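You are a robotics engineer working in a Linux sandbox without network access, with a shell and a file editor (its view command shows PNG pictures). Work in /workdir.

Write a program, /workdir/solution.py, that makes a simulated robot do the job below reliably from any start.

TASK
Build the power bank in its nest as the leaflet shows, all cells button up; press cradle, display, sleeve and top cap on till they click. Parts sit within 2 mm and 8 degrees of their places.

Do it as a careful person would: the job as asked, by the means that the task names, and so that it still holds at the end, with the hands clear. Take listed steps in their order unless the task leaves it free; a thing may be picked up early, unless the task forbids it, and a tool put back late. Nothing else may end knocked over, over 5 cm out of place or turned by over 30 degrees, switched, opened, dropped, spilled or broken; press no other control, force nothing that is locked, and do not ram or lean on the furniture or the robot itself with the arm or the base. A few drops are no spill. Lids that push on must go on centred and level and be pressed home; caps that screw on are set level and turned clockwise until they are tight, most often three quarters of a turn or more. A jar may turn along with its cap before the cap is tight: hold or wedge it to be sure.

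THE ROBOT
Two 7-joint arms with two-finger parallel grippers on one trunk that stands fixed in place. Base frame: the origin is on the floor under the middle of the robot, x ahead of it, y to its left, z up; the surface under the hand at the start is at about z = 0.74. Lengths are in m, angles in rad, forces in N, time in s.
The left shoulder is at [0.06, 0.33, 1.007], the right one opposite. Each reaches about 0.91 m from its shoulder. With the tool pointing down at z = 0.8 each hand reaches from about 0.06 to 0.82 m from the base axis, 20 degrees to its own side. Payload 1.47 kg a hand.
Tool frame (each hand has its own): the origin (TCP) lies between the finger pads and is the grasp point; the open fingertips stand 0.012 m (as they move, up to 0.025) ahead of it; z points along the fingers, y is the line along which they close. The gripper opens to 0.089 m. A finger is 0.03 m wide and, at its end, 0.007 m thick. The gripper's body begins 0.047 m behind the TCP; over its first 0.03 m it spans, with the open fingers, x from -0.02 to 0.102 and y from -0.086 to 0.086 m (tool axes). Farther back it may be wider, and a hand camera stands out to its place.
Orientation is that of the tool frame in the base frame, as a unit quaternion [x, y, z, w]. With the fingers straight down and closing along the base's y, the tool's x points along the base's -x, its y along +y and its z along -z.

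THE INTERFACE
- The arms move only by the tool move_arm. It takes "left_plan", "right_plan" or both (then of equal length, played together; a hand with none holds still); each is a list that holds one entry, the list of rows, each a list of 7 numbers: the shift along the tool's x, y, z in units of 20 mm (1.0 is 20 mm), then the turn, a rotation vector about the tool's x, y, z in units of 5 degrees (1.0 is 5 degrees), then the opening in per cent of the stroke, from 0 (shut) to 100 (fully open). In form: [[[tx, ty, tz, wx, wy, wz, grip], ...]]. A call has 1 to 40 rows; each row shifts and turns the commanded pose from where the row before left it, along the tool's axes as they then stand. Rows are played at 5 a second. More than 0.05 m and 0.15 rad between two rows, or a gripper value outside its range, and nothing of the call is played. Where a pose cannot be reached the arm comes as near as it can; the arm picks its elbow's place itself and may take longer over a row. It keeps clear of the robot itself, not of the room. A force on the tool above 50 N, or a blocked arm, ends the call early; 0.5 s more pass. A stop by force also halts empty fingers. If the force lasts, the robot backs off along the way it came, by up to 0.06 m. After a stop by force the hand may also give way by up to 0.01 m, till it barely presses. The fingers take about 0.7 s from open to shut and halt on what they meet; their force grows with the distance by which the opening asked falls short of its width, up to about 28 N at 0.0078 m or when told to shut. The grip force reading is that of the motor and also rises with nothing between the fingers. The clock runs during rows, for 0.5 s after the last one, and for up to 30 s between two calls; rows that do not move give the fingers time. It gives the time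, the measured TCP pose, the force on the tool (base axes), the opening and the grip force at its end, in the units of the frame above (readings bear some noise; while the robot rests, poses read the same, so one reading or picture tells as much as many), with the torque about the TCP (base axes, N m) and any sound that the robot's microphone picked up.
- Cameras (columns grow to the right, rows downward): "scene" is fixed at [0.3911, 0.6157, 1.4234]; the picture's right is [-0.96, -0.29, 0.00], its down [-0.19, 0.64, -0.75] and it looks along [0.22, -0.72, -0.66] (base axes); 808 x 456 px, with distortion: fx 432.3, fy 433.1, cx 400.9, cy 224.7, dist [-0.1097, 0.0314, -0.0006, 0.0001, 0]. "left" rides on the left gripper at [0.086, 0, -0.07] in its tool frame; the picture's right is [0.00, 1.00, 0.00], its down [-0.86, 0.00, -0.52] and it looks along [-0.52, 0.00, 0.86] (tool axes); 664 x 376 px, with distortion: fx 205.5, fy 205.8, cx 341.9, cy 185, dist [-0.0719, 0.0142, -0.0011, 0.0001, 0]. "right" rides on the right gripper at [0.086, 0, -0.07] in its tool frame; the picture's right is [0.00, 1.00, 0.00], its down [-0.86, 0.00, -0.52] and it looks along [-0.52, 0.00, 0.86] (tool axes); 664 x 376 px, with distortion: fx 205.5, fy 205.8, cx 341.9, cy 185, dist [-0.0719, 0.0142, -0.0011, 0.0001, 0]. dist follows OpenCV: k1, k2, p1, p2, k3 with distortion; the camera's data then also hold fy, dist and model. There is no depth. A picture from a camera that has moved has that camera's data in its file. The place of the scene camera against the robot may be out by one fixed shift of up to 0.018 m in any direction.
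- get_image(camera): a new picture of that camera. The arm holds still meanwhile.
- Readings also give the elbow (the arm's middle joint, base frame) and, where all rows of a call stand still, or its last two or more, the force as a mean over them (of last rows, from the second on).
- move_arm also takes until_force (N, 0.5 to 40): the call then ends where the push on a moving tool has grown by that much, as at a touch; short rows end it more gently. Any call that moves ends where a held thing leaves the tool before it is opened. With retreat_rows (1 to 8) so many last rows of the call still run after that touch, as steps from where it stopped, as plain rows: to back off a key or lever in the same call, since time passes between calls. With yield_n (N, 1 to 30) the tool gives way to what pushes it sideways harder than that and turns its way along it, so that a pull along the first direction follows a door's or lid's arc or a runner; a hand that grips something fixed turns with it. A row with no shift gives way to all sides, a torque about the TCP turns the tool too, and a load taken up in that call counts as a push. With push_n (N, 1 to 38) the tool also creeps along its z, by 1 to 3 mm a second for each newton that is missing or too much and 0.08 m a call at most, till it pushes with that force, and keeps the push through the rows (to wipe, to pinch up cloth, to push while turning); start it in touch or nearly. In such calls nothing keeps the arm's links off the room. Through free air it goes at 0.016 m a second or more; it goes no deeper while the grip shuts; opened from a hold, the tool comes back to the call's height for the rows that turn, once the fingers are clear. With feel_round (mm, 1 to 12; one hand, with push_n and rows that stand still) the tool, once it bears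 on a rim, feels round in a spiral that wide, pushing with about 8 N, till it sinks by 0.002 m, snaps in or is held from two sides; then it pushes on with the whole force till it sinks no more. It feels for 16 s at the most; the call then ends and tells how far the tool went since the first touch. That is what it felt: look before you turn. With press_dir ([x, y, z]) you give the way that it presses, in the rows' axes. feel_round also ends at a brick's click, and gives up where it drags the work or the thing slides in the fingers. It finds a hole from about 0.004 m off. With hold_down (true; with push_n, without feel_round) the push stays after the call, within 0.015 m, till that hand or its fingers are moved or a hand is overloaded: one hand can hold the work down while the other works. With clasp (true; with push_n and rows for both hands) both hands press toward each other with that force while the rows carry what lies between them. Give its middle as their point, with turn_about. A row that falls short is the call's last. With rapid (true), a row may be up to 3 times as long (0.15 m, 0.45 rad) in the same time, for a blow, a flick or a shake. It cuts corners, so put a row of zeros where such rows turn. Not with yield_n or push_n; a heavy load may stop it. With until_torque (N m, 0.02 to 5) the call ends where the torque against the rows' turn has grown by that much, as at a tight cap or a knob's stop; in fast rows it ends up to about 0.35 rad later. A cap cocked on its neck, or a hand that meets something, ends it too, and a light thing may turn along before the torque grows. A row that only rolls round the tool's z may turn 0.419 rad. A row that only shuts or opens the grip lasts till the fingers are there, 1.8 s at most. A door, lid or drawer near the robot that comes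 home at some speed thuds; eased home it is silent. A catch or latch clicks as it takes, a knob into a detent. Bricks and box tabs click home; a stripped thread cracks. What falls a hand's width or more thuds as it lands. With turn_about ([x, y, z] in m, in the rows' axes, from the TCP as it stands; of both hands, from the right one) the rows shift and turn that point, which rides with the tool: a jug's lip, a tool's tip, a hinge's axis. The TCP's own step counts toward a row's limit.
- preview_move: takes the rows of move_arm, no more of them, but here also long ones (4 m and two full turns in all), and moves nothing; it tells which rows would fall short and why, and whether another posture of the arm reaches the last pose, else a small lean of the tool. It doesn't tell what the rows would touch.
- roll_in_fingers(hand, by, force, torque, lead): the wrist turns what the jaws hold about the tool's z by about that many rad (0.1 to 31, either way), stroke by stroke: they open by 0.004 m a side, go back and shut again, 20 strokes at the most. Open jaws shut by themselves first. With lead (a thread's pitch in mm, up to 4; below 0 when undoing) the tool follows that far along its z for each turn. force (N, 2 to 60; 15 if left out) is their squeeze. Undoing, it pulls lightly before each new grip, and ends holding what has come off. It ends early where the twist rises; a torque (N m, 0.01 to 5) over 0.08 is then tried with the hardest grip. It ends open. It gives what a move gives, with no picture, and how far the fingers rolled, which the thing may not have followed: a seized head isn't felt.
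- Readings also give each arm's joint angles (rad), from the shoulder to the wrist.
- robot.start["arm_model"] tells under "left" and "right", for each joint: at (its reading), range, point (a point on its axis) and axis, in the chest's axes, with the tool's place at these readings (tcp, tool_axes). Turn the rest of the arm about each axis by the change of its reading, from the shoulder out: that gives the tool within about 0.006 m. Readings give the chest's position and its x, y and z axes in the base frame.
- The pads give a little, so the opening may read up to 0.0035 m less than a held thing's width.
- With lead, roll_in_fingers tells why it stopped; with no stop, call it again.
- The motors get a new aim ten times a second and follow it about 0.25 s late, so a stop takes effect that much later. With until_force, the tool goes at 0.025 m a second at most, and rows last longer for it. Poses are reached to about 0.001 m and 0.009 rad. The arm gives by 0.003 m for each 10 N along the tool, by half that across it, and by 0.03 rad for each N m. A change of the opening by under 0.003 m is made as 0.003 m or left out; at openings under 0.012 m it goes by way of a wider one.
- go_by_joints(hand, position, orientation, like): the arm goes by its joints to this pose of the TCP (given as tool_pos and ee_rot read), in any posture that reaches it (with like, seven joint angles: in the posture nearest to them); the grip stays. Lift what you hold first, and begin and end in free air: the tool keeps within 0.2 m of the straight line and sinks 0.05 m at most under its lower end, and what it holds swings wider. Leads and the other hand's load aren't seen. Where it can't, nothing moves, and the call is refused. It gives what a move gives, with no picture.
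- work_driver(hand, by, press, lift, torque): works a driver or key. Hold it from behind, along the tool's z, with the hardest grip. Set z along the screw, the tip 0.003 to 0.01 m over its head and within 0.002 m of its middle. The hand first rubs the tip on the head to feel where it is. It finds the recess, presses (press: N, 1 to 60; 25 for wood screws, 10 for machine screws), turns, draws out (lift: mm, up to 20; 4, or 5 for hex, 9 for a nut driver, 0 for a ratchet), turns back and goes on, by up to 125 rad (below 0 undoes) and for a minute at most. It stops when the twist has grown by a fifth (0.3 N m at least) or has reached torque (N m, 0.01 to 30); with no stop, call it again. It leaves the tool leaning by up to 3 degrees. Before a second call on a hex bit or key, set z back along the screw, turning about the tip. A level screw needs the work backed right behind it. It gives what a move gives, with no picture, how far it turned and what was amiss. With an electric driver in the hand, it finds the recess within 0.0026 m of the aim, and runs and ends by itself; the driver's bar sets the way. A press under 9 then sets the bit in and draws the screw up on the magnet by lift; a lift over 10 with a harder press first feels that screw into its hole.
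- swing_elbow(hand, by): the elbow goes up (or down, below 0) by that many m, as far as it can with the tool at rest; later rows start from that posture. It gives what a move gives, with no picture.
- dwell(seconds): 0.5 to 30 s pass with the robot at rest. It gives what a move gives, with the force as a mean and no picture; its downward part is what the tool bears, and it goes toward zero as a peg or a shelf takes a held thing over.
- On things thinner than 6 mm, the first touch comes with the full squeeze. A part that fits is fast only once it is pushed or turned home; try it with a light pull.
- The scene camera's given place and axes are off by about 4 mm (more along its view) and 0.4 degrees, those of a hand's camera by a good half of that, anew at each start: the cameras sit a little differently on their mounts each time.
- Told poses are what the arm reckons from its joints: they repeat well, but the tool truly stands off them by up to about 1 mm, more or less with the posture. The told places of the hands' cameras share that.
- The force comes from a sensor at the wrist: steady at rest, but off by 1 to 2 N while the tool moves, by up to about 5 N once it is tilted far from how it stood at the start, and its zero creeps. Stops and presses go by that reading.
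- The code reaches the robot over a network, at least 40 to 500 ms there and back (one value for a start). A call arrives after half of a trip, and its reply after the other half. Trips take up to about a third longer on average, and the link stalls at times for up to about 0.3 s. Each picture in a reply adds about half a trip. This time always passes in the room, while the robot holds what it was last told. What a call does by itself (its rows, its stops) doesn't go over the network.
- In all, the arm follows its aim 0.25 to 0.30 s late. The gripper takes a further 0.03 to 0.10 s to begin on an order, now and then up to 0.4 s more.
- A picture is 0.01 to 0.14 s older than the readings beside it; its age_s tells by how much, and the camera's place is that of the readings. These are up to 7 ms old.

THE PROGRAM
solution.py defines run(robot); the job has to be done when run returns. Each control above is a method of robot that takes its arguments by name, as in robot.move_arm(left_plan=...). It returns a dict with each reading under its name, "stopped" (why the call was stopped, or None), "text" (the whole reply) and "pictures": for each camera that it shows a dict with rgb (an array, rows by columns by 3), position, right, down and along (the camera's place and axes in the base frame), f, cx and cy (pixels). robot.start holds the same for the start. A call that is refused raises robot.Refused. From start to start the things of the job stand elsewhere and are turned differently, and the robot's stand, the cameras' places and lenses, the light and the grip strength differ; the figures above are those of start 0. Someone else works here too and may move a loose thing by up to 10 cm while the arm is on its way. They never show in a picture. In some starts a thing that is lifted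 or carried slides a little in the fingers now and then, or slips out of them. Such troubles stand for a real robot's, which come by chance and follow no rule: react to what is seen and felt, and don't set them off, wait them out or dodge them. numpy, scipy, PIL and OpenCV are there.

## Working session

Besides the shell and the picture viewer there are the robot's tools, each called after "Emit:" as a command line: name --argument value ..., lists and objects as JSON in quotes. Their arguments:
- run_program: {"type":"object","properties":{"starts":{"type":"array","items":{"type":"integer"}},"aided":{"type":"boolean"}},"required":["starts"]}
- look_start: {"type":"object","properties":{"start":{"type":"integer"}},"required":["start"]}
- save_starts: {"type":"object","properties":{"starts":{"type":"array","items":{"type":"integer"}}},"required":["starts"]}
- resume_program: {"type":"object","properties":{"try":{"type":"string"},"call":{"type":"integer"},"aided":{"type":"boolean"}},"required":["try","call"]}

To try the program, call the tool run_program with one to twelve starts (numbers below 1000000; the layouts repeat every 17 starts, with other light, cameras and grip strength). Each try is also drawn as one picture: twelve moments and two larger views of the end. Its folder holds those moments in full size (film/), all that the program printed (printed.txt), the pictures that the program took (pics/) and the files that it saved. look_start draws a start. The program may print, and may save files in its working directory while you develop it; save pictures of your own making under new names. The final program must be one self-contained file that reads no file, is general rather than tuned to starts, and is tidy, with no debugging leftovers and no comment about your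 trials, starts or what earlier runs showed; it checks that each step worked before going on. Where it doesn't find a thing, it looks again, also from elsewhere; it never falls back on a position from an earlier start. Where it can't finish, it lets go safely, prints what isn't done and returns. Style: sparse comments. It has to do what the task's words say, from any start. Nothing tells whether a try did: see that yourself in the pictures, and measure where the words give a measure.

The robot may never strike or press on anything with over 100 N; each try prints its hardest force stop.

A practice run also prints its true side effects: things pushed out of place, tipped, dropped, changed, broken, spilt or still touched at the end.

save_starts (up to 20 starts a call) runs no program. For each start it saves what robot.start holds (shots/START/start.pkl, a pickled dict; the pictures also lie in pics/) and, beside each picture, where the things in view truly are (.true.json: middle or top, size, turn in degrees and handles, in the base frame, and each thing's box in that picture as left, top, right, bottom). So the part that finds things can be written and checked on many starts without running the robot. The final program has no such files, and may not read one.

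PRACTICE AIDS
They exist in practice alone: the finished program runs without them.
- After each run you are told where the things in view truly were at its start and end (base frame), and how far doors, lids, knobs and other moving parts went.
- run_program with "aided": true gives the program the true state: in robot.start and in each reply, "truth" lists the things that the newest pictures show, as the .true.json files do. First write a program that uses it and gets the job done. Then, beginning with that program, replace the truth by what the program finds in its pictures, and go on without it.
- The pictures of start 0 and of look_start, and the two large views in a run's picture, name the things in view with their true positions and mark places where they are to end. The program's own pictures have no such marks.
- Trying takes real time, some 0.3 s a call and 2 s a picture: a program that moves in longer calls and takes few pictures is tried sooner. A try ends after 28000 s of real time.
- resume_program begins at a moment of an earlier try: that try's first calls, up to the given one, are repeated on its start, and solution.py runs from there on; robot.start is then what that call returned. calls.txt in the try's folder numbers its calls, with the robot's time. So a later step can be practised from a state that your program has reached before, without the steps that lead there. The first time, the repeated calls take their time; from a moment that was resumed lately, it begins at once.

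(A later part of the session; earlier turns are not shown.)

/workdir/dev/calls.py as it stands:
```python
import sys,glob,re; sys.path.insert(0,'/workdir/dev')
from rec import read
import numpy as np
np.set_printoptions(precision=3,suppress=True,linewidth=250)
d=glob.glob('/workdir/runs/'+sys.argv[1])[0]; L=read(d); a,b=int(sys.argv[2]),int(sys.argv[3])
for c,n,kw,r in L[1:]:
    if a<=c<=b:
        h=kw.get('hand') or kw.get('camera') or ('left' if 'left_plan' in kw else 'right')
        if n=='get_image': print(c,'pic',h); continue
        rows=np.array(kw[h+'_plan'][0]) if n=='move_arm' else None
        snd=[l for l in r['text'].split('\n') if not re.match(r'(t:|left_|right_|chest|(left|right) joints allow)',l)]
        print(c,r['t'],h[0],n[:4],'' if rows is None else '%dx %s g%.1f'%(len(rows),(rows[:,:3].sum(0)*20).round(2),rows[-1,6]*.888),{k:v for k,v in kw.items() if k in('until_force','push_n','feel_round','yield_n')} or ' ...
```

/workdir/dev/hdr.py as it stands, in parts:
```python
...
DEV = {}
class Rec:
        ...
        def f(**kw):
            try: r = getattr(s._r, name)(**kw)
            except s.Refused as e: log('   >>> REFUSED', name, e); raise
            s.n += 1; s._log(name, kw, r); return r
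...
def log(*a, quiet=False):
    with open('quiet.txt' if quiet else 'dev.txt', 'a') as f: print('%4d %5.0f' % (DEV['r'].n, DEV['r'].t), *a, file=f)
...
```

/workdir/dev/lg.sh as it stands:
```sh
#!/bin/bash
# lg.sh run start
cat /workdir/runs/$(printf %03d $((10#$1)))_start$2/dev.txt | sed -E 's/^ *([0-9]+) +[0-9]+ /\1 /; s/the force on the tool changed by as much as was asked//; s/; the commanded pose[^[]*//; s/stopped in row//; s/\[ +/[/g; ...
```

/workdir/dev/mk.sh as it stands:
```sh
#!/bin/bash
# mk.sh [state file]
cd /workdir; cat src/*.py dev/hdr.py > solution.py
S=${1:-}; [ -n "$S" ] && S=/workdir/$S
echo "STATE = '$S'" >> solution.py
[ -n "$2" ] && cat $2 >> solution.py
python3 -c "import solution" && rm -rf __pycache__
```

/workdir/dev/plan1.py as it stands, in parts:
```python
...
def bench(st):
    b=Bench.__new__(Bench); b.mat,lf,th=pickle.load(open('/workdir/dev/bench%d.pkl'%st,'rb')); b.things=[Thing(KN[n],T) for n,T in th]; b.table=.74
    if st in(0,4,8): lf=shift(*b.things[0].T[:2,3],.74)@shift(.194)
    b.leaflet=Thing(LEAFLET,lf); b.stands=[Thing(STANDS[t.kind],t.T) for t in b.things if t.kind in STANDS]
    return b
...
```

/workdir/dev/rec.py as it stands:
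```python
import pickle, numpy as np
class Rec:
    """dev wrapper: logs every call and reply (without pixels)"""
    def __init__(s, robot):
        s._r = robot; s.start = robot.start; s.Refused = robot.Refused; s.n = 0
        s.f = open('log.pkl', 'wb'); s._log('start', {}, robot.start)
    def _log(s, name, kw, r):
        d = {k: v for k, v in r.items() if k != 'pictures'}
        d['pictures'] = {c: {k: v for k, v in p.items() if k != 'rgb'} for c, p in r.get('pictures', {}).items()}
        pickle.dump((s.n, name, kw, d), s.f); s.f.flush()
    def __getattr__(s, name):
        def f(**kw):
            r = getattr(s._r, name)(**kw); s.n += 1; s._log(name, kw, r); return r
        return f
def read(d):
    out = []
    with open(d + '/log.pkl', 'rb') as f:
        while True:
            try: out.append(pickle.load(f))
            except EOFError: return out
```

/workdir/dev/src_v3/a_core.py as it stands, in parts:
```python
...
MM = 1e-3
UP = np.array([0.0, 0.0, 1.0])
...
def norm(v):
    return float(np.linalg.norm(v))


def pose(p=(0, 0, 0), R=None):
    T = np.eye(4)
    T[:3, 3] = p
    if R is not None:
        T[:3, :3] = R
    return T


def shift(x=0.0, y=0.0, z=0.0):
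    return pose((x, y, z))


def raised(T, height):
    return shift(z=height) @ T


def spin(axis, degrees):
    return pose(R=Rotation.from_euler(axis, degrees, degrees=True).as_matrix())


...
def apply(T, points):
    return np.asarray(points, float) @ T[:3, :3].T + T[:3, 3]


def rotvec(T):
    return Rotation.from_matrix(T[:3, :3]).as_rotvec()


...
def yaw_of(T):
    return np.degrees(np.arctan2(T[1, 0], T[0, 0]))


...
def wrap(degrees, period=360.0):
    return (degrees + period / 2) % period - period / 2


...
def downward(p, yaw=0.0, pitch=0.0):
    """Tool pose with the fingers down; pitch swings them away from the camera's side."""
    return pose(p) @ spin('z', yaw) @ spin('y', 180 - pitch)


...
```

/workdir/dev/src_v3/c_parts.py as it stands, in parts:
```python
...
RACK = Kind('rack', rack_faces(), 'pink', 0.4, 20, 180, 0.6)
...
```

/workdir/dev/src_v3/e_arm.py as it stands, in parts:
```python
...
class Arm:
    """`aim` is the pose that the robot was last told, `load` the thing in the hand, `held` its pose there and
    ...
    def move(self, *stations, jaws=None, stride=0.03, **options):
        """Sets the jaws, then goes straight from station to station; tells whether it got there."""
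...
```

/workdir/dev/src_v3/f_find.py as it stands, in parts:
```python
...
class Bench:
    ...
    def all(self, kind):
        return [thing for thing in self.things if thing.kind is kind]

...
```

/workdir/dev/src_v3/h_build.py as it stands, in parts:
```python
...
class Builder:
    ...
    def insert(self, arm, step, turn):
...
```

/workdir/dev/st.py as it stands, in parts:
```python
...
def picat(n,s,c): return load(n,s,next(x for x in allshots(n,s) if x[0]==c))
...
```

```bash
cd /workdir; W=200 python3 dev/calls.py 017_start5 336 348 j; python3 - <<'E'
import sys; sys.path.insert(0,'/workdir/dev')
from rec import read
import numpy as np
np.set_printoptions(precision=3,suppress=True,linewidth=200)
for c,n,kw,r in read('runs/017_start5'):
    if c in (338,339,341,342):
        rows=np.array(kw['left_plan'][0]); print(c,rows[0],rows[-1],r['left_ee_rot'])
E
cat src/d_vision.py
```

```text
336 529.9 l move 2x [0. 0. 0.] g0.0  [416.9 -74.  773.4] [0.1, -1.2, 0.8] w1.5 [  28.5   28.3    9.8  121.6   76.5   37.5 -134.1] 
337 531.7 l move 6x [ 113.32    0.   -113.32] g0.0  [417.  -73.7 933.6] [0.6, -1.0, 0.2] w1.5 [  28.2    7.7    8.   123.    59.8   47.9 -109.6] 
338 537.4 l move 25x [-201.72   30.51 -134.82] g0.0  [653.   -5.2 982.6] [0.5, -0.9, 0.0] w1.5 [ -19.6  100.8  124.4   76.4  -83.5   87.3 -175.1] left hand out of reach, approached as far as the arm can: row 20 (row 20: joint 7 at its end (1 is at the shoulder); short by 0.013 m and 0.122 rad)
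339 538.6 l move 6x [ 1.65 81.95  2.19] g0.0  [653.8  -4.9 981.5] [0.2, -0.4, 0.0] w1.5 [ -16.7  104.4  130.5   76.2  -89.4   91.7 -175.4] left hand out of reach, approached as far as the arm can: row 1 (row 1: joint 7 at its end (1 is at the shoulder); short by 0.013 m and 0.122 rad)
340 pic left
341 541.3 l move 10x [76.24 81.81 71.94] g0.0  [653.9  -3.5 981.6] [0.3, -1.2, 0.1] w1.5 [ -15.8  105.6  132.6   76.2  -91.1   93.1 -175.4] left hand out of reach, approached as far as the arm can: row 1 (row 1: joint 7 at its end (1 is at the shoulder); short by 0.014 m and 0.122 rad)
342 549.9 l move 40x [14.8  37.   26.59] g0.0 {'until_force': 2} [661.6  18.3 937.6] [0.4, -0.8, 0.4] w1.5 [ -21.6  109.3  127.3   81.1  -91.9   89.3 -175.3] 
343 551.1 l move 1x [ -6.84  -6.   -10.55] g0.0  [661.2  17.5 950.6] [0.5, -0.5, 0.1] w1.5 [ -22.9  105.4  124.1   80.4  -87.6   87.1 -174.8] 
344 552.3 l move 10x [ 88.42 -18.12 -84.15] g0.0  [661.4  19.1 951.3] [0.2, -1.0, 0.8] w1.5 [ -22.2  106.3  125.7   80.1  -88.7   88.4 -175.5] left hand out of reach, approached as far as the arm can: row 1 (row 1: joint 7 at its end (1 is at the shoulder); short by 0.012 m and 0.105 rad)
345 553.1 l move 10x [ 88.03 -18.54 -83.44] g0.0  [661.3  19.  951.2] [0.3, -0.7, 0.7] w1.5 [ -22.3  106.2  125.7   80.1  -88.7   88.4 -175.5] left hand out of reach, approached as far as the arm can: row 1 (row 1: joint 7 at its end (1 is at the shoulder); short by 0.013 m and 0.122 rad)
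346 pic left
347 554.5 l move 14x [161.9  -17.84 -12.53] g0.0  [661.3  19.  951.1] [0.3, -0.8, 0.7] w1.5 [ -22.3  106.3  125.7   80.1  -88.7   88.4 -175.5] left hand out of reach, approached as far as the arm can: row 1 (row 1: joint 7 at its end (1 is at the shoulder); short by 0.013 m and 0.122 rad)
348 563.2 l move 40x [43.56 19.34  0.97] g0.0 {'until_force': 2} [654.7  53.5 912.6] [0.2, -1.0, 0.5] w1.5 [ -29.4  110.9  122.3   86.5  -88.7   87.6 -175.1] 
338 [-0.142 -0.561 -0.323 -0.001 -0.117  1.357  0.   ] [-0.031  0.624 -0.221 -0.001 -0.117  1.357  0.   ] [0.392, 0.848, -0.328, 0.14]
339 [-0.191  0.671  0.017  0.001 -0.114  1.361  0.   ] [ 0.218  0.663  0.016  0.001 -0.114  1.361  0.   ] [0.396, 0.847, -0.326, 0.14]
341 [-0.182  0.666  0.014  0.031 -0.162  1.343  0.   ] [ 0.925  0.008  0.883  0.    -0.     0.     0.   ] [0.395, 0.847, -0.327, 0.14]
342 [ 0.013  0.048  0.034  0.001 -0.007  0.058  0.   ] [ 0.023  0.044  0.033  0.001 -0.007  0.058  0.   ] [0.378, 0.858, -0.316, 0.147]


# ---------------------------------------------------------------- matching shapes to pictures

GAMMA = 2.2
FINE = 3  # rendered samples along a pixel's side
VIVID = (2 * np.eye(3) - 1 / 3).astype(np.float32)  # hue counts twice as much as brightness


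def blur(image, sigma):
    return cv2.GaussianBlur(image, (0, 0), sigma).reshape(image.shape)


def grow(mask, pixels):
    return cv2.dilate(mask.astype(np.uint8), cv2.getStructuringElement(cv2.MORPH_ELLIPSE, (2 * pixels + 1,) * 2)) > 0


def rasterize(quads, focal, cx, cy, width, height):
    """Index of the nearest quad (or -1) and its inverse depth per pixel; quads are in the camera's frame."""
    normal = np.cross(quads[:, 2] - quads[:, 0], quads[:, 3] - quads[:, 1])
    offset = (normal * quads[:, 0]).sum(1)
    shown = np.flatnonzero((offset < -1e-13) & (quads[:, :, 2].min(1) > 0.01))
    quads, plane = quads[shown], normal[shown] / offset[shown, None]
    u = quads[..., 0] / quads[..., 2] * focal + cx
    v = quads[..., 1] / quads[..., 2] * focal + cy
    top = np.ceil(v.min(1)).clip(0, height).astype(int)
    count = np.ceil(v.max(1)).clip(0, height).astype(int) - top
    face = np.repeat(np.arange(len(shown)), count)
    row = np.arange(count.sum()) + np.repeat(top - np.cumsum(count) + count, count)
    u0, v0, u1, v1 = u[face], v[face], np.roll(u, 1, 1)[face], np.roll(v, 1, 1)[face]
    cut = (v0 <= row[:, None]) != (v1 <= row[:, None])
    x = u0 + (row[:, None] - v0) * (u1 - u0) / np.where(cut, v1 - v0, 1)
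    left = np.ceil(np.where(cut, x, np.inf).min(1).clip(0, width)).astype(int)
    length = (np.ceil(np.where(cut, x, -np.inf).max(1).clip(0, width)).astype(int) - left).clip(0)
    plane = plane[face] * 2.0 ** 30
    slope = (plane[:, 0] / focal).astype(np.int64) << 16
    first = (plane[:, 0] * (left - cx) / focal + plane[:, 1] * (row - cy) / focal + plane[:, 2]).astype(np.int64)
    start = np.cumsum(length) - length
    run = np.arange(length.sum())
    keys = np.repeat((first << 16) + shown[face] + 1 - slope * start, length) + np.repeat(slope, length) * run
    nearest = np.zeros(width * height, np.int64)
    np.maximum.at(nearest, run + np.repeat(row * width + left - start, length), keys)
    nearest = nearest.reshape(height, width)
    return (nearest & 0xFFFF).astype(np.int32) - 1, nearest.astype(np.float32) * 2.0 ** -46


class Picture:
    """A hand camera's picture; `frame` is the camera's pose and `hand` the gripper's faces in the room."""

    def __init__(self, data, tool, mount, opening):
        self.light = 255 * (np.asarray(data['rgb'], np.float32) / 255) ** GAMMA
        self.focal = np.array([data['f'], data.get('fy', data['f'])])
        self.centre = np.array([data['cx'], data['cy']]) - 0.5
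        self.dist = data.get('dist', np.zeros(5))
        self.tool, self.frame, self.opening = tool, tool @ mount, opening
        self.hand = apply(tool, Shape(finger_faces(opening) + linkage_faces(opening)).quads)

    def pixels(self, rays):
        depth = np.maximum(rays[..., 2], 1e-6)
        x, y = rays[..., 0] / depth, rays[..., 1] / depth
        k1, k2, p1, p2, k3 = self.dist
        r2 = np.minimum(x * x + y * y, 20)
        gain = 1 + r2 * (k1 + r2 * (k2 + r2 * k3))
        bent = np.stack([x * gain + 2 * p1 * x * y + p2 * (r2 + 2 * x * x),
                         y * gain + 2 * p2 * x * y + p1 * (r2 + 2 * y * y)], -1)
        return np.where(r2[..., None] < 20, bent * self.focal + self.centre, -9).astype(np.float32)

    def sample(self, rays, image):
        """Colours along these rays of the camera's frame, and which of them lie in the picture."""
        pixels = self.pixels(rays)
        inside = cv2.remap(np.ones(image.shape[:2], np.uint8), pixels, None, cv2.INTER_NEAREST) > 0
        return cv2.remap(image, pixels, None, cv2.INTER_CUBIC, borderMode=cv2.BORDER_REPLICATE), inside


class Window:
    """An undistorted cut-out of a picture around a shape."""

    def __init__(self, picture, shape, T, zoom=1.0, margin=10, cover=None):
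        corners = apply(inv(picture.frame) @ T, shape.corners)
        ahead = unit(corners.mean(0))
        across = unit(np.cross([0.12, 1, 0], ahead))
        self.turn = pose(R=np.array([across, np.cross(ahead, across), ahead]).T)
        self.picture = picture
        self.focal = picture.focal[0] * zoom / max(ahead[2], 0.6)
        corners = corners @ self.turn[:3, :3]
        spots = (corners[:, :2] / np.maximum(corners[:, 2:], 0.01)).clip(-1.2, 1.2) * self.focal
        self.cx, self.cy = margin - spots.min(0)
        self.width, self.height = (np.ptp(spots, axis=0) + 2 * margin + 1).astype(int)
        x, y = np.meshgrid(np.arange(self.width) - self.cx, np.arange(self.height) - self.cy)
        rays = np.dstack([x, y, np.full(x.shape, self.focal)]) @ self.turn[:3, :3].T
        source = picture.light if zoom >= 1 else blur(picture.light, 0.55 * np.sqrt(zoom ** -2 - 1))
        self.image, self.valid = picture.sample(rays, source)
        self.view = inv(picture.frame @ self.turn)
        self.cover = self.draw(picture.hand if cover is None else np.concatenate([picture.hand, cover]), 1)[1]

    def draw(self, quads, fine):
        return rasterize(apply(self.view, quads), self.focal * fine, (self.cx + 0.5) * fine - 0.5,
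                         (self.cy + 0.5) * fine - 0.5, self.width * fine, self.height * fine)

    def render(self, shape, T):
        """Shade of each fine sample (the last is the background), its inverse depth, and the pixels in plain view."""
        index, near = self.draw(apply(T, shape.quads), FINE)
        body = near[FINE // 2::FINE, FINE // 2::FINE]
        body = np.where(body > 0, body, cv2.dilate(np.ascontiguousarray(body), np.ones((13, 13))))
        hidden = self.cover > body * (1 + 1.5 * MM * body)
        return np.r_[shape.group, len(shape.shades)].astype(np.int32)[index], near, self.valid & ~grow(hidden, 2)

    def coverage(self, shade, n):
        cell = (np.arange(self.height * FINE) // FINE)[:, None] * self.width + np.arange(self.width * FINE) // FINE
        share = np.bincount((cell * n + shade).ravel(), minlength=self.width * self.height * n)
        return share.reshape(self.height, self.width, n).astype(np.float32) / FINE ** 2

    def sensitivity(self, shade, near, paint, M):
        """Change of the rendered colours with each of the six motions of the shape at M."""
        size = self.width * self.height
        change = np.zeros((6, 3, size), np.float32)
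        for axis, (dy, dx) in enumerate(((0, 1), (1, 0))):
            y, x = np.nonzero(shade[:shade.shape[0] - dy, :shade.shape[1] - dx] != shade[dy:, dx:])
            keep = np.maximum(shade[y, x], shade[y + dy, x + dx]) < len(paint)
            y, x = y[keep], x[keep]
            row, column = y // FINE, x // FINE
            jump = (paint[shade[y, x], row, column] - paint[shade[y + dy, x + dx], row, column]) / FINE
            close = np.maximum(near[y, x], near[y + dy, x + dx])
            ray = np.c_[(x / FINE - self.cx) / self.focal, (y / FINE - self.cy) / self.focal, np.ones(len(x))]
            pull = (np.eye(3)[axis] - np.outer(ray[:, axis], UP)) * (self.focal * close)[:, None] @ M[:3, :3]
            flow = np.c_[pull, np.cross(apply(inv(M), ray / close[:, None]), pull)]
            for i, c in itertools.product(range(6), range(3)):
                change[i, c] += np.bincount(row * self.width + column, flow[:, i] * jump[:, c], size)
        return np.ascontiguousarray(change.reshape(18, self.height, self.width).transpose(1, 2, 0))

    def compare(self, shape, T, sheen=True):
        """Paints the shape at T in the colours that suit best; tells how well that fits and how to move it."""
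        n = len(shape.shades)
        shade, near, clear = self.render(shape, T)
        share = self.coverage(shade, n + 1)
        body = share[..., n] < 0.5
        used = clear & grow(body, 5)
        area = share[clear][:, :n].sum(0)
        if (body & clear).sum() < 10:
            return None
        image = self.image @ VIVID
        present = np.flatnonzero(share[..., :n].any((0, 1)))
        soft = blur(np.ascontiguousarray(share[..., np.r_[present, n]]), 0.6)
        paint = np.zeros((n + 1, self.height, self.width, 3), np.float32)
        around = (clear & ~grow(body, 2)).astype(np.float32)[..., None] + 1e-4
        paint[n] = blur(image * around, 2.0) / blur(around, 2.0)
        goal = image - soft[..., -1:] * paint[n]
        for k in np.flatnonzero(area[present] > 150) if sheen else ():
            inside = clear & ~grow(share[..., present[k]] < 0.99, 1)
            if inside.sum() > 60:
                gate = inside.astype(np.float32)[..., None]
                paint[present[k]] = blur((image - image[inside].mean(0)) * gate, 4.0) / (blur(gate, 4.0) + 0.02)
                goal -= soft[..., k:k + 1] * paint[present[k]]
        gate = used.astype(np.float32)[..., None]
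        balance = 0.85 * blur(gate, 0.6) / (blur(gate, 2.5) + 1e-4)
        gain = ((blur(self.image.mean(2), 1.5)[used, None].clip(0) + 1.5) / 255) ** (1 / GAMMA - 1) / GAMMA

        def edges(layers):
            layers = layers * gate
            return (blur(layers, 0.6) - balance * blur(layers, 2.5))[used] * gain

        basis, goal = edges(soft[..., :-1]), edges(goal)
        weight, misfit = np.ones((len(goal), 1), np.float32), np.zeros(used.shape, np.float32)
        for _ in range(2):
            gram = basis.T @ (basis * weight) + 0.002 * np.eye(len(present))
            tints = np.linalg.solve(gram, basis.T @ (goal * weight) + 0.002 * image[body & clear].mean(0))
            residual = goal - basis @ tints.astype(np.float32)
            misfit[used] = (residual ** 2).sum(1)
            local = blur(misfit, 2.0)[used]
            weight = (1 / (1 + local / (6 * np.median(local) + 18)))[:, None].astype(np.float32)
        paint[present] += tints[:, None, None].astype(np.float32)
        change = edges(blur(self.sensitivity(shade, near, paint, self.view @ T), 0.6)).reshape(-1, 6, 3)
        gram = basis.T @ (basis * weight) + 0.002 * np.eye(len(present))
        hessian, gradient = np.zeros((6, 6)), np.zeros(6)
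        for c in range(3):
            part = change[..., c] - basis @ np.linalg.solve(gram, basis.T @ (change[..., c] * weight))
            hessian += part.T @ (part * weight)
            gradient += (part * weight).T @ residual[:, c]
        variance = 100 * ((weight * residual ** 2).sum() / weight.sum() + 1)
        colours = np.zeros((n, 3))
        colours[present] = 255 * ((tints @ inv(VIVID)).clip(0) / 255) ** (1 / GAMMA)
        plain = (edges(image - image[used].mean(0)) ** 2).sum(1)
        rim = (clear & body & grow(~body, 1))[used]
        inner = (clear & ~grow(~body, 1)).astype(np.float32)[..., None] + 1e-4
        step = np.linalg.norm((blur(image * inner, 1.2) / blur(inner, 1.2) - paint[n])[used] * gain, axis=1)
        return dict(outline=step[rim], colours=colours, area=area, hessian=hessian / variance, gradient=gradient / variance,
                    left=np.sqrt(misfit[used] + 4).sum(), whole=np.sqrt(plain + 4).sum())


class Match:
    """A shape's pose in some pictures, with the share of their edges that it explains."""

    def __init__(self, shape, T, results):
        self.shape, self.T, self.results = shape, T, results
        self.score = 1 - sum(r['left'] for r in results) / sum(r['whole'] for r in results) if results else 0.0
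        self.contrast = np.percentile(np.concatenate([[0]] + [r['outline'] for r in results]), 20)
        # Only a cell's button end is grey.
        self.score -= 0.08 * (self.greyness('ring', 1) < 0.7 or self.greyness('foot', 0) > 0.7)

    def colour(self, shade):
        picked = np.array([name == shade for name in self.shape.shades])
        area = sum(r['area'][picked].sum() for r in self.results)
        return sum(r['area'][picked] @ r['colours'][picked] for r in self.results) / area if area > 60 else None

    def greyness(self, shade, unseen):
        colour = self.colour(shade)
        return unseen if colour is None else colour.min() / (colour.max() + 1)


def best_of(matches):
    return max(matches, key=lambda match: match.score)


def fit(shape, T, pictures, leeway, zooms=(0.5, 1.0), cover=None, rounds=8, pivot=None):
    """Moves the shape from T until it matches the pictures. The leeway is in mm and degrees along the pivot's axes,
    or else along the room's axes at the shape's middle."""
    M = inv(pose(apply(T, shape.middle)) if pivot is None else pivot) @ T
    lever = np.block([[M[:3, :3], np.cross(M[:3, 3], M[:3, :3].T).T], [np.zeros((3, 3)), M[:3, :3]]])
    lever /= (np.maximum(leeway, 1e-3) * UNITS)[:, None]
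    stiffness, start, results = lever.T @ lever, T, []
    reach = norm(shape.high - shape.low) / 2
    for zoom in zooms:
        windows = [Window(picture, shape, T, zoom, cover=cover) for picture in pictures]
        before = np.zeros(6)
        for _ in range(rounds):
            results = [r for r in (window.compare(shape, T, zoom >= 1) for window in windows) if r]
            if not results:
                break
            away = inv(start) @ T
            hessian = sum(r['hessian'] for r in results) + stiffness
            step = np.linalg.solve(hessian, sum(r['gradient'] for r in results)
                                   - stiffness @ np.r_[away[:3, 3], rotvec(away)])
            same_way = step @ hessian @ before > 0.5 * np.sqrt((step @ hessian @ step) * (before @ hessian @ before))
            T, before = T @ twist(step * (1.8 if same_way else 1.0)), step
            if norm(step[:3]) + reach * norm(step[3:]) < 0.04 * MM / zoom ** 3:
                break
    return Match(shape, T, results)
```

```bash
cd /workdir; for d in runs/01[1-7]_*; do n=$(grep -c gripped $d/dev.txt 2>/dev/null); echo "$(basename $d) picks $n: $(grep -h 'slipped out' $d/dev.txt | awk '{print $1":"$5}' | tr '\n' ' ') | SLID $(grep -h SLID $d/dev.txt | sed -E 's/.*in hand ([a-z ]+) \[.*SLID \[ *[^ ]+ +[^ ]+ +([^ ]+) +[^ ]+ +([^ ]+).*/\1 \2,\3;/' | tr '\n' ' ' | cut -c1-170)"; done 2>/dev/null; grep -h "heard" runs/01[1-7]_*/dev.txt | sed -E 's/.*heard: //' | sort | uniq -c
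```

```text
011_start0 picks 9:  | SLID 
011_start1 picks 16:  | SLID 
011_start5 picks 14:  | SLID 
011_start6 picks 11:  | SLID 
012_start5 picks 1:  | SLID 
013_start5 picks 6:  | SLID 
014_start3 picks :  | SLID 
015_start0 picks 1: 51:contact  | SLID 
015_start1 picks 16: 203:cell 324:display  | SLID   68   135 in hand cradle 0.57 [ 0.79 -0.07  0.22  0.82 -2.4  -0.02] SLID 0.7 [ 0.1  -0.01  4.06  0.27  0.02  0.07]  173   321 in hand cell 0.4 [-0.09 -0.12  0.01  0.96 -
015_start10 picks 2:  | SLID 
015_start11 picks 6:  | SLID 
015_start2 picks 18:  | SLID  148   296 in hand cell 0.52 [ 0.95  0.02  0.08  0.03  0.15 -0.  ] SLID 0.6 [-0.49 -0.    2.71  0.06  0.5  -0.  ]  230   448 in hand contact bar 0.61 [ 0.05 -0.08 -0.01  
015_start3 picks 1:  | SLID 
015_start4 picks 0:  | SLID 
015_start5 picks 0:  | SLID 
015_start6 picks 3:  | SLID 
015_start7 picks 16:  | SLID  266   455 in hand contact bar 0.64 [-0.14  0.04 -0.02 -0.11  0.15  0.04] SLID 0.7 [ 2.58  0.03 -3.06 -0.25  5.64  0.05]  337   642 in hand contact bar 0.61 [ 0.54 -0.06 
015_start8 picks 6:  | SLID 
015_start9 picks 25: 50:contact  | SLID  160   274 in hand contact plate 0.47 [-1.67  0.02 -0.11 -0.27  0.92 -0.03] SLID 0.62 [-1.1  -0.03 -2.3  -0.18  3.5  -0.11]  375   613 in hand contact bar 0.61 [ 0.35  0.
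016_start11 picks 0:  | SLID 
016_start4 picks 0:  | SLID 
016_start6 picks 0:  | SLID  142   273 in hand contact plate 0.46 [-1.29 -0.02 -0.14 -0.1  -1.41 -0.01] SLID 0.71 [12.44  0.06 -9.1  -0.34  4.94  0.04]  149   299 in hand contact plate 0.51 [-0.48  
017_start0 picks 18:  | SLID contact bar -2.16,0.04; contact bar -0.93,0.01; charging board 2.5,-0.33; 
017_start10 picks 15:  | SLID cell 1.57,-0.12; cell 1.83,-0.14; cell 1.37,-0.01; cell -0.95,-0.13; 
017_start12 picks 21:  | SLID contact bar -1.18,0.02; display 0.95,0.07; button -0.8,3.88; 
017_start13 picks 19:  | SLID contact bar -1.89,0.07; 
017_start14 picks 18:  | SLID contact bar -2.14,0.05; contact bar -2.5,0.04; display -0.93,-3.52; 
017_start15 picks 18:  | SLID cell -1.2,0.13; contact bar -1.72,0.01; contact bar -1.75,0.01; button -1.14,0.; button 0.39,4.18; sleeve -1.11,0.59; 
017_start16 picks 24: 123:cell 267:spacer  | SLID contact bar -2.47,0.04; 
017_start2 picks 19: 203:cell  | SLID contact bar -1.91,0.02; button -0.75,3.92; 
017_start3 picks 28: 235:cell 423:cell 469:cell  | SLID cell 0.22,-9.92; cell -1.1,2.76; cell 4.78,-0.18; contact bar -2.17,0.03; contact bar -1.78,0.02; button -1.01,0.01; 
017_start4 picks 21: 325:contact  | SLID contact bar -2.52,0.05; contact bar -6.13,0.09; contact bar 2.22,0.02; contact bar -2.28,0.03; contact bar -1.56,0.02; 
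017_start5 picks 17:  | SLID contact bar -1.82,0.03; contact bar -0.87,0.02; button -0.71,3.37; 
017_start8 picks 24:  | SLID contact bar -2.42,0.03; contact bar -2.87,0.04; 
     34 snap
      3 thud
```

```bash
cd /workdir; W=125 dev/lg.sh 17 10 | sed -n '/^153 ==/,$p' | head -6; python3 dev/calls.py 017_start10 159 163; cat > dev/exp4.py <<'E'
def build(self):
    arm = min(self.arms, key=lambda a: abs(a.opening - 0.018)); other = self.arms[arm is self.arms[0]]
    arm.aim, arm.jaws = arm.T.copy(), 0.009
    rack, = self.bench.all(RACK); T0 = arm.T.copy()
    def tell(what, pic=False):
        x = ''
        if pic:
            tr = DEV['r'].get_image(camera=arm.hand)['truth']
            x = min(((t['centre'], t['tilt'], t['yaw']) for t in tr if 'lithium' in t['name']), key=lambda t: norm(np.array(t[0]) - arm.T[:3, 3]))
        log(what, rack.T[:3, :3].T @ (arm.T - T0)[:3, 3] / MM, np.degrees(rack.T[:3, :3].T @ rotvec(arm.T @ inv(T0))).round(1), rack.T[:3, :3].T @ arm.force, round(arm.opening / MM, 1), arm.stopped[:30], x)
    log('rack', yaw_of(rack.T), 'tool', yaw_of(T0), apply(inv(rack.T), T0[:3, 3]) / MM)
    tell('start', True)
    arm.move(raised(arm.aim, 0.02), stride=0.002, until_force=5); tell('pull', True)
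    up = 0.005
    for i in range(14):
        P = pose((*T0[:2, 3], rack.T[2, 3] + 0.012), rack.T[:3, :3])
        for a in (12, -12, 0):
            arm.move(raised(P @ spin('y', a) @ inv(P) @ raised(T0, up - 0.005), 0.005), stride=0.005)
            if a == 0 or i < 2: tell('rock %d' % a, a == 0 and i % 3 == 0)
        up = arm.T[2, 3] - T0[2, 3] + 0.005
        if up > 0.03: return
    for i in range(4):
        for a in (25, -25, 0):
            arm.move(raised(T0, up) @ spin('z', a))
            tell('twist %d' % a, i == 0 or a == 0)
        up = arm.T[2, 3] - T0[2, 3] + 0.005
        if up > 0.03: return
    arm.move(jaws=0.03)
Builder.build = build
Builder.park = lambda *a: None
E
dev/mk.sh runs/017_start10/state153.pkl dev/exp4.py
```

```text
153 == STEP 6 cell cpu 37
153 grasp right direct 0.7 [-0. -0. 77.2] 0 18
156 sight cell 0.77 [0.18 -0.51 0.01 0. -0. 0.] [672.86 -211.09 778.45] 0.0 1
158 last look 0.57 [-0.82 -0.69 0.03 0.11 -0.08 0.]
161 gripped 18.0 [-0.19 -0.31 0.19] [0.3 0. 0.2]
165 in hand cell [0.5 0.53 0.53] SLID [-0.1 0.03 1.57 -0.68 -0.12 -0.]
159 245.5 r move 5x [ 0.    0.   19.79] g29.4 {'until_force': 5} [ 672.5 -211.1  822.5] [0.4, 0.0, 0.1] w28.7  
160 246.4 r move 1x [ 0.    0.   -0.34] g29.4  [ 672.5 -211.1  822.8] [0.3, 0.1, 0.1] w28.7  
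161 247.7 r move 2x [0. 0. 0.] g9.4  [ 672.5 -211.   822.8] [0.3, 0.0, 0.2] w18.0  
162 249.1 r move 4x [  0.     0.   -97.37] g9.4  [ 669.6 -209.1  915.1] [-0.8, 2.5, -11.7] w18.8  
163 250.5 r go_b   [561.5 -51.7 920.1] [1.5, -3.0, -9.0] w18.0  
```

Emit:
resume_program --try "017_start10" --call 161 --aided true

```text
start 10: the program ran to its end; ended at 279 s after 23 calls; force stops 0; side effects: none; picture: runs/021_start10/film.png
truly, at the start (base frame, m): contact plate middle [0.495, 0.145, 0.755], turned -90.0 degrees; lithium cell middle [0.673, -0.21, 0.781], turned 20.0 degrees; lithium cell middle [0.605, -0.117, 0.778], turned 24.0 degrees; lithium cell middle [0.731, -0.098, 0.778], turned 130.0 degrees; lithium cell middle [0.731, -0.28, 0.778], turned -61.0 degrees; lithium cell middle [0.643, 0.057, 0.778], turned -56.0 degrees; lithium cell middle [0.573, -0.195, 0.778], turned 29.0 degrees; lithium cell middle [0.732, -0.183, 0.778], turned -69.0 degrees; lithium cell middle [0.559, -0.28, 0.778], turned 131.0 degrees; cell spacer middle [0.703, 0.177, 0.756], turned 147.0 degrees; contact bar middle [0.485, 0.27, 0.758], turned -90.0 degrees; contact bar middle [0.53, 0.27, 0.758], turned -90.0 degrees; charging board middle [0.6, 0.27, 0.76], turned -90.0 degrees; power button cap middle [0.642, -0.019, 0.751], turned -10.0 degrees; cell cradle middle [0.572, 0.166, 0.76], turned 47.0 degrees; charge display middle [0.597, 0.354, 0.751], turned -142.0 degrees
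truly, at the end (base frame, m): contact plate middle [0.571, 0.014, 0.757], turned -90.0 degrees; lithium cell middle [0.674, -0.208, 0.781], turned 22.0 degrees; lithium cell middle [0.581, 0.046, 0.791], turned 23.0 degrees; lithium cell middle [0.732, -0.28, 0.778], turned -61.0 degrees; lithium cell middle [0.561, 0.045, 0.791], turned -63.0 degrees; lithium cell middle [0.581, 0.025, 0.791], turned 29.0 degrees; lithium cell middle [0.733, -0.183, 0.778], turned -69.0 degrees; lithium cell middle [0.56, -0.28, 0.778], turned 131.0 degrees; cell spacer middle [0.703, 0.177, 0.756], turned 147.0 degrees; contact bar middle [0.485, 0.27, 0.758], turned -90.0 degrees; contact bar middle [0.53, 0.27, 0.758], turned -90.0 degrees; charging board middle [0.6, 0.27, 0.76], turned -90.0 degrees; power button cap middle [0.643, -0.019, 0.751], turned -10.0 degrees; cell cradle middle [0.571, 0.015, 0.77], turned -90.0 degrees; charge display middle [0.597, 0.354, 0.751], turned -141.0 degrees; metal sleeve middle [0.455, -0.124, 0.769], turned -108.0 degrees
not done: cell, cell, cell, cell, spacer, contact bar, contact bar, charging board, display, button, sleeve, top cap
```

```bash
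cd /workdir; W=135 dev/lg.sh 21 10; python3 - <<'E'
from PIL import Image
import glob
fs=sorted(glob.glob('runs/021_start10/pics/*.png'))
print(fs)
f2=sorted(glob.glob('runs/017_start10/pics/*.png'),key=lambda f:int(f.split('/')[-1].split('_')[0]))
import sys; sys.path.insert(0,'dev')
from st import *
p=picat(17,10,156)
W=Image.new('RGB',(1000,500)); W.paste(Image.open(p.file).crop((240,30,440,230)).resize((500,500),Image.LANCZOS),(0,0)); W.paste(Image.open(fs[-1]).crop((240,60,440,260)).resize((500,500),Image.LANCZOS),(500,0)); W.save('/tmp/a.png')
E
```

```text
153 rack 90.05094184936048 tool 45.28380018043458 [-62.4 0.1 77.21]
154 start [0. 0. 0.] [-0. 0. 0.] [-0. -0.3 0.2] 18.0 ([0.673, -0.21, 0.781], 0, 22.0)
156 pull [0. 0. 0.] [-0. 0. 0.] [-0. -0.1 0.2] 18.0 3 (right hand): ([0.673, -0.21, 0.781], 0, 22.0)
157 rock 12 [6.9 -0.01 0.] [0.5 12. -0.5] [-6.5 -1.89 -4.] 18.8 
158 rock -12 [-4.6 0.4 1.6] [-0.4 -12.5 0.5] [7.9 -3.21 -5.7] 19.1 
160 rock 0 [-1.8 0.6 3.2] [0.4 0. -0.1] [-0.7 1.9 -4.] 18.0 ([0.673, -0.21, 0.781], 1, 22.0)
161 rock 12 [5.9 0.39 3.7] [0.5 12.5 -0.4] [-8.5 3.41 -3.9] 18.8 
162 rock -12 [-6. 0.91 5.] [-0.3 -12.3 0.5] [8.2 -0.91 -6.1] 18.8 
163 rock 0 [-2.4 1. 6.7] [0.4 0.2 -0.3] [-1.2 3.2 -3.2] 18.0 
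166 rock 0 [-2.6 0.9 10.3] [0.4 -0.2 -0.3] [-3. 4.4 -3.2] 18.0 
170 rock 0 [-0.6 -0.4 15.1] [-0.1 -0. -0.1] [-0.6 0. 0.1] 8.4 ([0.674, -0.208, 0.781], 4, 22.0)
173 rock 0 [-0.3 -0.5 20.1] [-0. 0.1 -0.3] [-0.2 0. -0.] 8.4 
176 rock 0 [-0.6 -0.7 25.5] [0.1 0.1 -0.1] [-0.2 -0.1 0.2] 8.4 
176 END cpu 1
['runs/021_start10/pics/189_right.png', 'runs/021_start10/pics/192_right.png', 'runs/021_start10/pics/196_right.png', 'runs/021_start10/pics/207_right.png']
```

View /tmp/a.png

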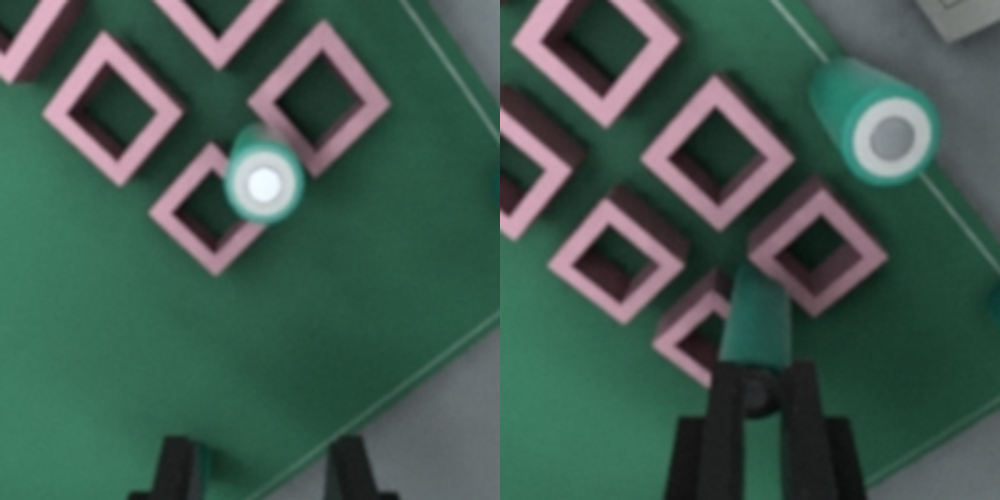

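```bash
cd /workdir; python3 - <<'E'
s=open('dev/exp4.py').read()
a=s.index("    tell('start', True)"); b=s.index("Builder.build = build")
s=s[:a]+'''    arm.move(jaws=0.03)
    T0 = downward(T0[:3, 3] - 0.025 * UP, yaw_of(T0) + wrap(yaw_of(rack.T) + 90 - yaw_of(T0), 180))
    arm.move(raised(T0, 0.025), T0); arm.move(jaws=0)
    tell('start', True)
    for f in (5, 8):
        arm.move(raised(arm.aim, 0.02), stride=0.002, until_force=f); tell('pull', True)
    P = pose((*T0[:2, 3], rack.T[2, 3] + 0.0115), rack.T[:3, :3]); H = inv(P) @ T0
    for i in range(16):
        a = 10 * (-1) ** (i + 1)
        at = (arm.T @ inv(H))[:3, 3]
        Q = P @ shift(apply(inv(P), at)[0])
        arm.move(Q @ shift(-0.0008) @ spin('y', -a if i else 0) @ H, Q @ shift(-0.002) @ spin('y', a) @ H, stride=0.005)
        tell('rock %d' % a, i % 4 == 1)
        log('    torque', rack.T[:3, :3].T @ arm.torque, apply(inv(P), (arm.T @ inv(H))[:3, 3]) / MM)
        if apply(inv(P), at)[0] < -0.021: break
    arm.move(Q @ shift(-0.002) @ H)
    arm.move(raised(arm.aim, 0.03), stride=0.002, until_force=8); tell('pull', True)
    arm.move(raised(Q @ shift(-0.002) @ H, -0.002)); arm.move(jaws=0.03)
_read = Arm.read
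def read(self, r): _read(self, r); self.torque = np.array(r[self.hand + '_ft_torque'])
Arm.read = read
'''+s[b:]
open('dev/exp4.py','w').write(s)
E
dev/mk.sh runs/017_start10/state153.pkl dev/exp4.py
```

```text
(no output)
```

Emit:
resume_program --try "017_start10" --call 161 --aided true

```text
start 10: the program ran to its end; ended at 291 s after 33 calls; force stops 0; side effects: none; picture: runs/022_start10/film.png
truly, at the start (base frame, m): contact plate middle [0.495, 0.145, 0.755], turned -90.0 degrees; lithium cell middle [0.673, -0.21, 0.781], turned 20.0 degrees; lithium cell middle [0.605, -0.117, 0.778], turned 24.0 degrees; lithium cell middle [0.731, -0.098, 0.778], turned 130.0 degrees; lithium cell middle [0.731, -0.28, 0.778], turned -61.0 degrees; lithium cell middle [0.643, 0.057, 0.778], turned -56.0 degrees; lithium cell middle [0.573, -0.195, 0.778], turned 29.0 degrees; lithium cell middle [0.732, -0.183, 0.778], turned -69.0 degrees; lithium cell middle [0.559, -0.28, 0.778], turned 131.0 degrees; cell spacer middle [0.703, 0.177, 0.756], turned 147.0 degrees; contact bar middle [0.485, 0.27, 0.758], turned -90.0 degrees; contact bar middle [0.53, 0.27, 0.758], turned -90.0 degrees; charging board middle [0.6, 0.27, 0.76], turned -90.0 degrees; power button cap middle [0.642, -0.019, 0.751], turned -10.0 degrees; cell cradle middle [0.572, 0.166, 0.76], turned 47.0 degrees; charge display middle [0.597, 0.354, 0.751], turned -142.0 degrees
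truly, at the end (base frame, m): lithium cell middle [0.67, -0.23, 0.78], turned 21.0 degrees; lithium cell middle [0.582, 0.028, 0.791], turned 21.0 degrees; lithium cell middle [0.562, 0.008, 0.791], turned 174.0 degrees; lithium cell middle [0.726, -0.301, 0.778], turned -62.0 degrees; lithium cell middle [0.562, 0.028, 0.791], turned -64.0 degrees; lithium cell middle [0.582, 0.007, 0.791], turned 28.0 degrees; lithium cell middle [0.729, -0.204, 0.778], turned -70.0 degrees; lithium cell middle [0.554, -0.297, 0.778], turned 129.0 degrees; cell spacer middle [0.707, 0.157, 0.756], turned 146.0 degrees; contact bar middle [0.491, 0.255, 0.758], turned -91.0 degrees; contact bar middle [0.536, 0.254, 0.758], turned -91.0 degrees; charging board middle [0.606, 0.252, 0.76], turned -91.0 degrees; power button cap middle [0.643, -0.038, 0.751], turned -12.0 degrees; cell cradle middle [0.572, -0.003, 0.77], turned -91.0 degrees; charge display middle [0.605, 0.336, 0.751], turned -143.0 degrees; metal sleeve middle [0.453, -0.138, 0.769], turned -110.0 degrees
not done: cell, cell, cell, cell, spacer, contact bar, contact bar, charging board, display, button, sleeve, top cap
```

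```bash
cd /workdir; W=135 dev/lg.sh 22 10
```

```text
153 rack 90.05094184936048 tool 45.28380018043458 [-62.4 0.1 77.21]
157 start [0.4 -0.2 0.1] [-0.2 -0.1 0.1] [1.5 -0. 0.2] 18.0 ([0.673, -0.21, 0.781], 0, 22.0)
159 pull [0.3 0.1 0.1] [-0.1 -0.1 -0.1] [0.7 0.8 0.4] 18.0 3 (right hand): ([0.673, -0.21, 0.781], 0, 22.0)
161 pull [0. 1. -0.] [-0.1 0. -0.1] [-0.3 2.8 0.2] 18.0 4 (right hand): ([0.672, -0.21, 0.781], 0, 22.0)
162 rock -10 [-5. 0.7 -1.] [-0.1 -8.6 0.3] [5.6 -0.3 0.] 19.7 
162 torque [0.12 0.56 0.06] [1.09 0.64 -0.54]
164 rock 10 [1.4 0.6 -0.9] [0. 8.5 -0.4] [-6.69 5.91 1.1] 23.2 ([0.672, -0.21, 0.781], 1, 22.0)
164 torque [-0.12 -1. -0.05] [-4.61 0.62 -0.45]
165 rock -10 [-5. 0.8 -0.] [-0. -8.5 0.8] [10.2 -1.31 -0.4] 20.9 
165 torque [0.06 0.72 0.01] [1.01 0.84 0.45]
166 rock 10 [-0.2 0.5 -0.4] [0.1 8.5 -0.5] [-7.1 4.21 0.1] 23.5 
166 torque [-0.16 -0.93 -0.08] [-6.21 0.61 0.05]
167 rock -10 [-6.2 0.81 0.4] [-0.1 -8.6 0.9] [10. -1.21 -0.3] 20.3 
167 torque [0.05 0.68 0.02] [-0.11 0.77 0.86]
169 rock 10 [-1.4 0.5 0.2] [0.1 8.8 -0.5] [-7.19 6.31 1.4] 23.5 ([0.672, -0.212, 0.781], 0, 22.0)
169 torque [-0.09 -0.91 -0.03] [-7.65 0.61 0.68]
170 rock -10 [-8.3 0.91 0.5] [-0. -8.5 0.9] [9.3 0.89 0.3] 20.9 
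170 torque [0.1 0.61 0.02] [-2.29 0.95 0.95]
171 rock 10 [-3.6 0.9 0.2] [0. 8.4 -0.3] [-7.29 5.81 1.4] 23.5 
171 torque [-0.05 -0.99 -0.02] [-9.53 0.92 0.63]
172 rock -10 [-9.3 1.01 0.4] [-0.1 -8.8 0.8] [12.1 0.09 -0.1] 20.3 
172 torque [0.05 0.92 0.03] [-3.05 0.97 0.88]
174 rock 10 [-4.7 0.4 -0.1] [0.2 8.6 -0.5] [-7.49 6.11 1.1] 24.1 ([0.671, -0.216, 0.78], 0, 22.0)
174 torque [-0.09 -0.91 -0.05] [-10.79 0.6 0.36]
175 rock -10 [-15. 0.91 0.2] [-0. -8.7 0.6] [7.6 0.79 -0.2] 20.9 
175 torque [0.1 0.92 0.05] [-8.83 0.94 0.67]
176 rock 10 [-10.1 0.61 -0.3] [0.1 8.5 -0.4] [-7.5 5.21 1.] 23.2 
176 torque [-0.05 -1.04 -0.04] [-16.11 0.71 0.15]
177 rock -10 [-19. 0.72 0.1] [-0. -8.5 0.5] [7.7 0.39 0.1] 20.9 
177 torque [0.13 0.99 0.03] [-12.99 0.74 0.55]
179 rock 10 [-14. 0.31 -0.1] [0. 8.5 -0.4] [-6.3 5.11 0.9] 23.2 ([0.671, -0.225, 0.78], 1, 22.0)
179 torque [-0.05 -0.96 -0.01] [-20.01 0.34 0.35]
180 rock -10 [-23. 0.82 0.2] [0.1 -8.4 0.6] [7.7 0.99 -0.2] 21.2 
180 torque [-0.03 0.97 0.07] [-17.07 0.93 0.63]
181 rock 10 [-18.3 0.62 -0.3] [0. 8.7 -0.3] [-6.3 4.41 0.5] 23.2 
181 torque [-0.15 -0.93 -0.06] [-24.47 0.63 0.17]
184 pull [-19.5 1.12 1.4] [0. 0.2 -0.2] [0.2 2. -0.4] 18.0 4 (right hand): ([0.67, -0.23, 0.78], 1, 21.0)
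186 END cpu 1
```

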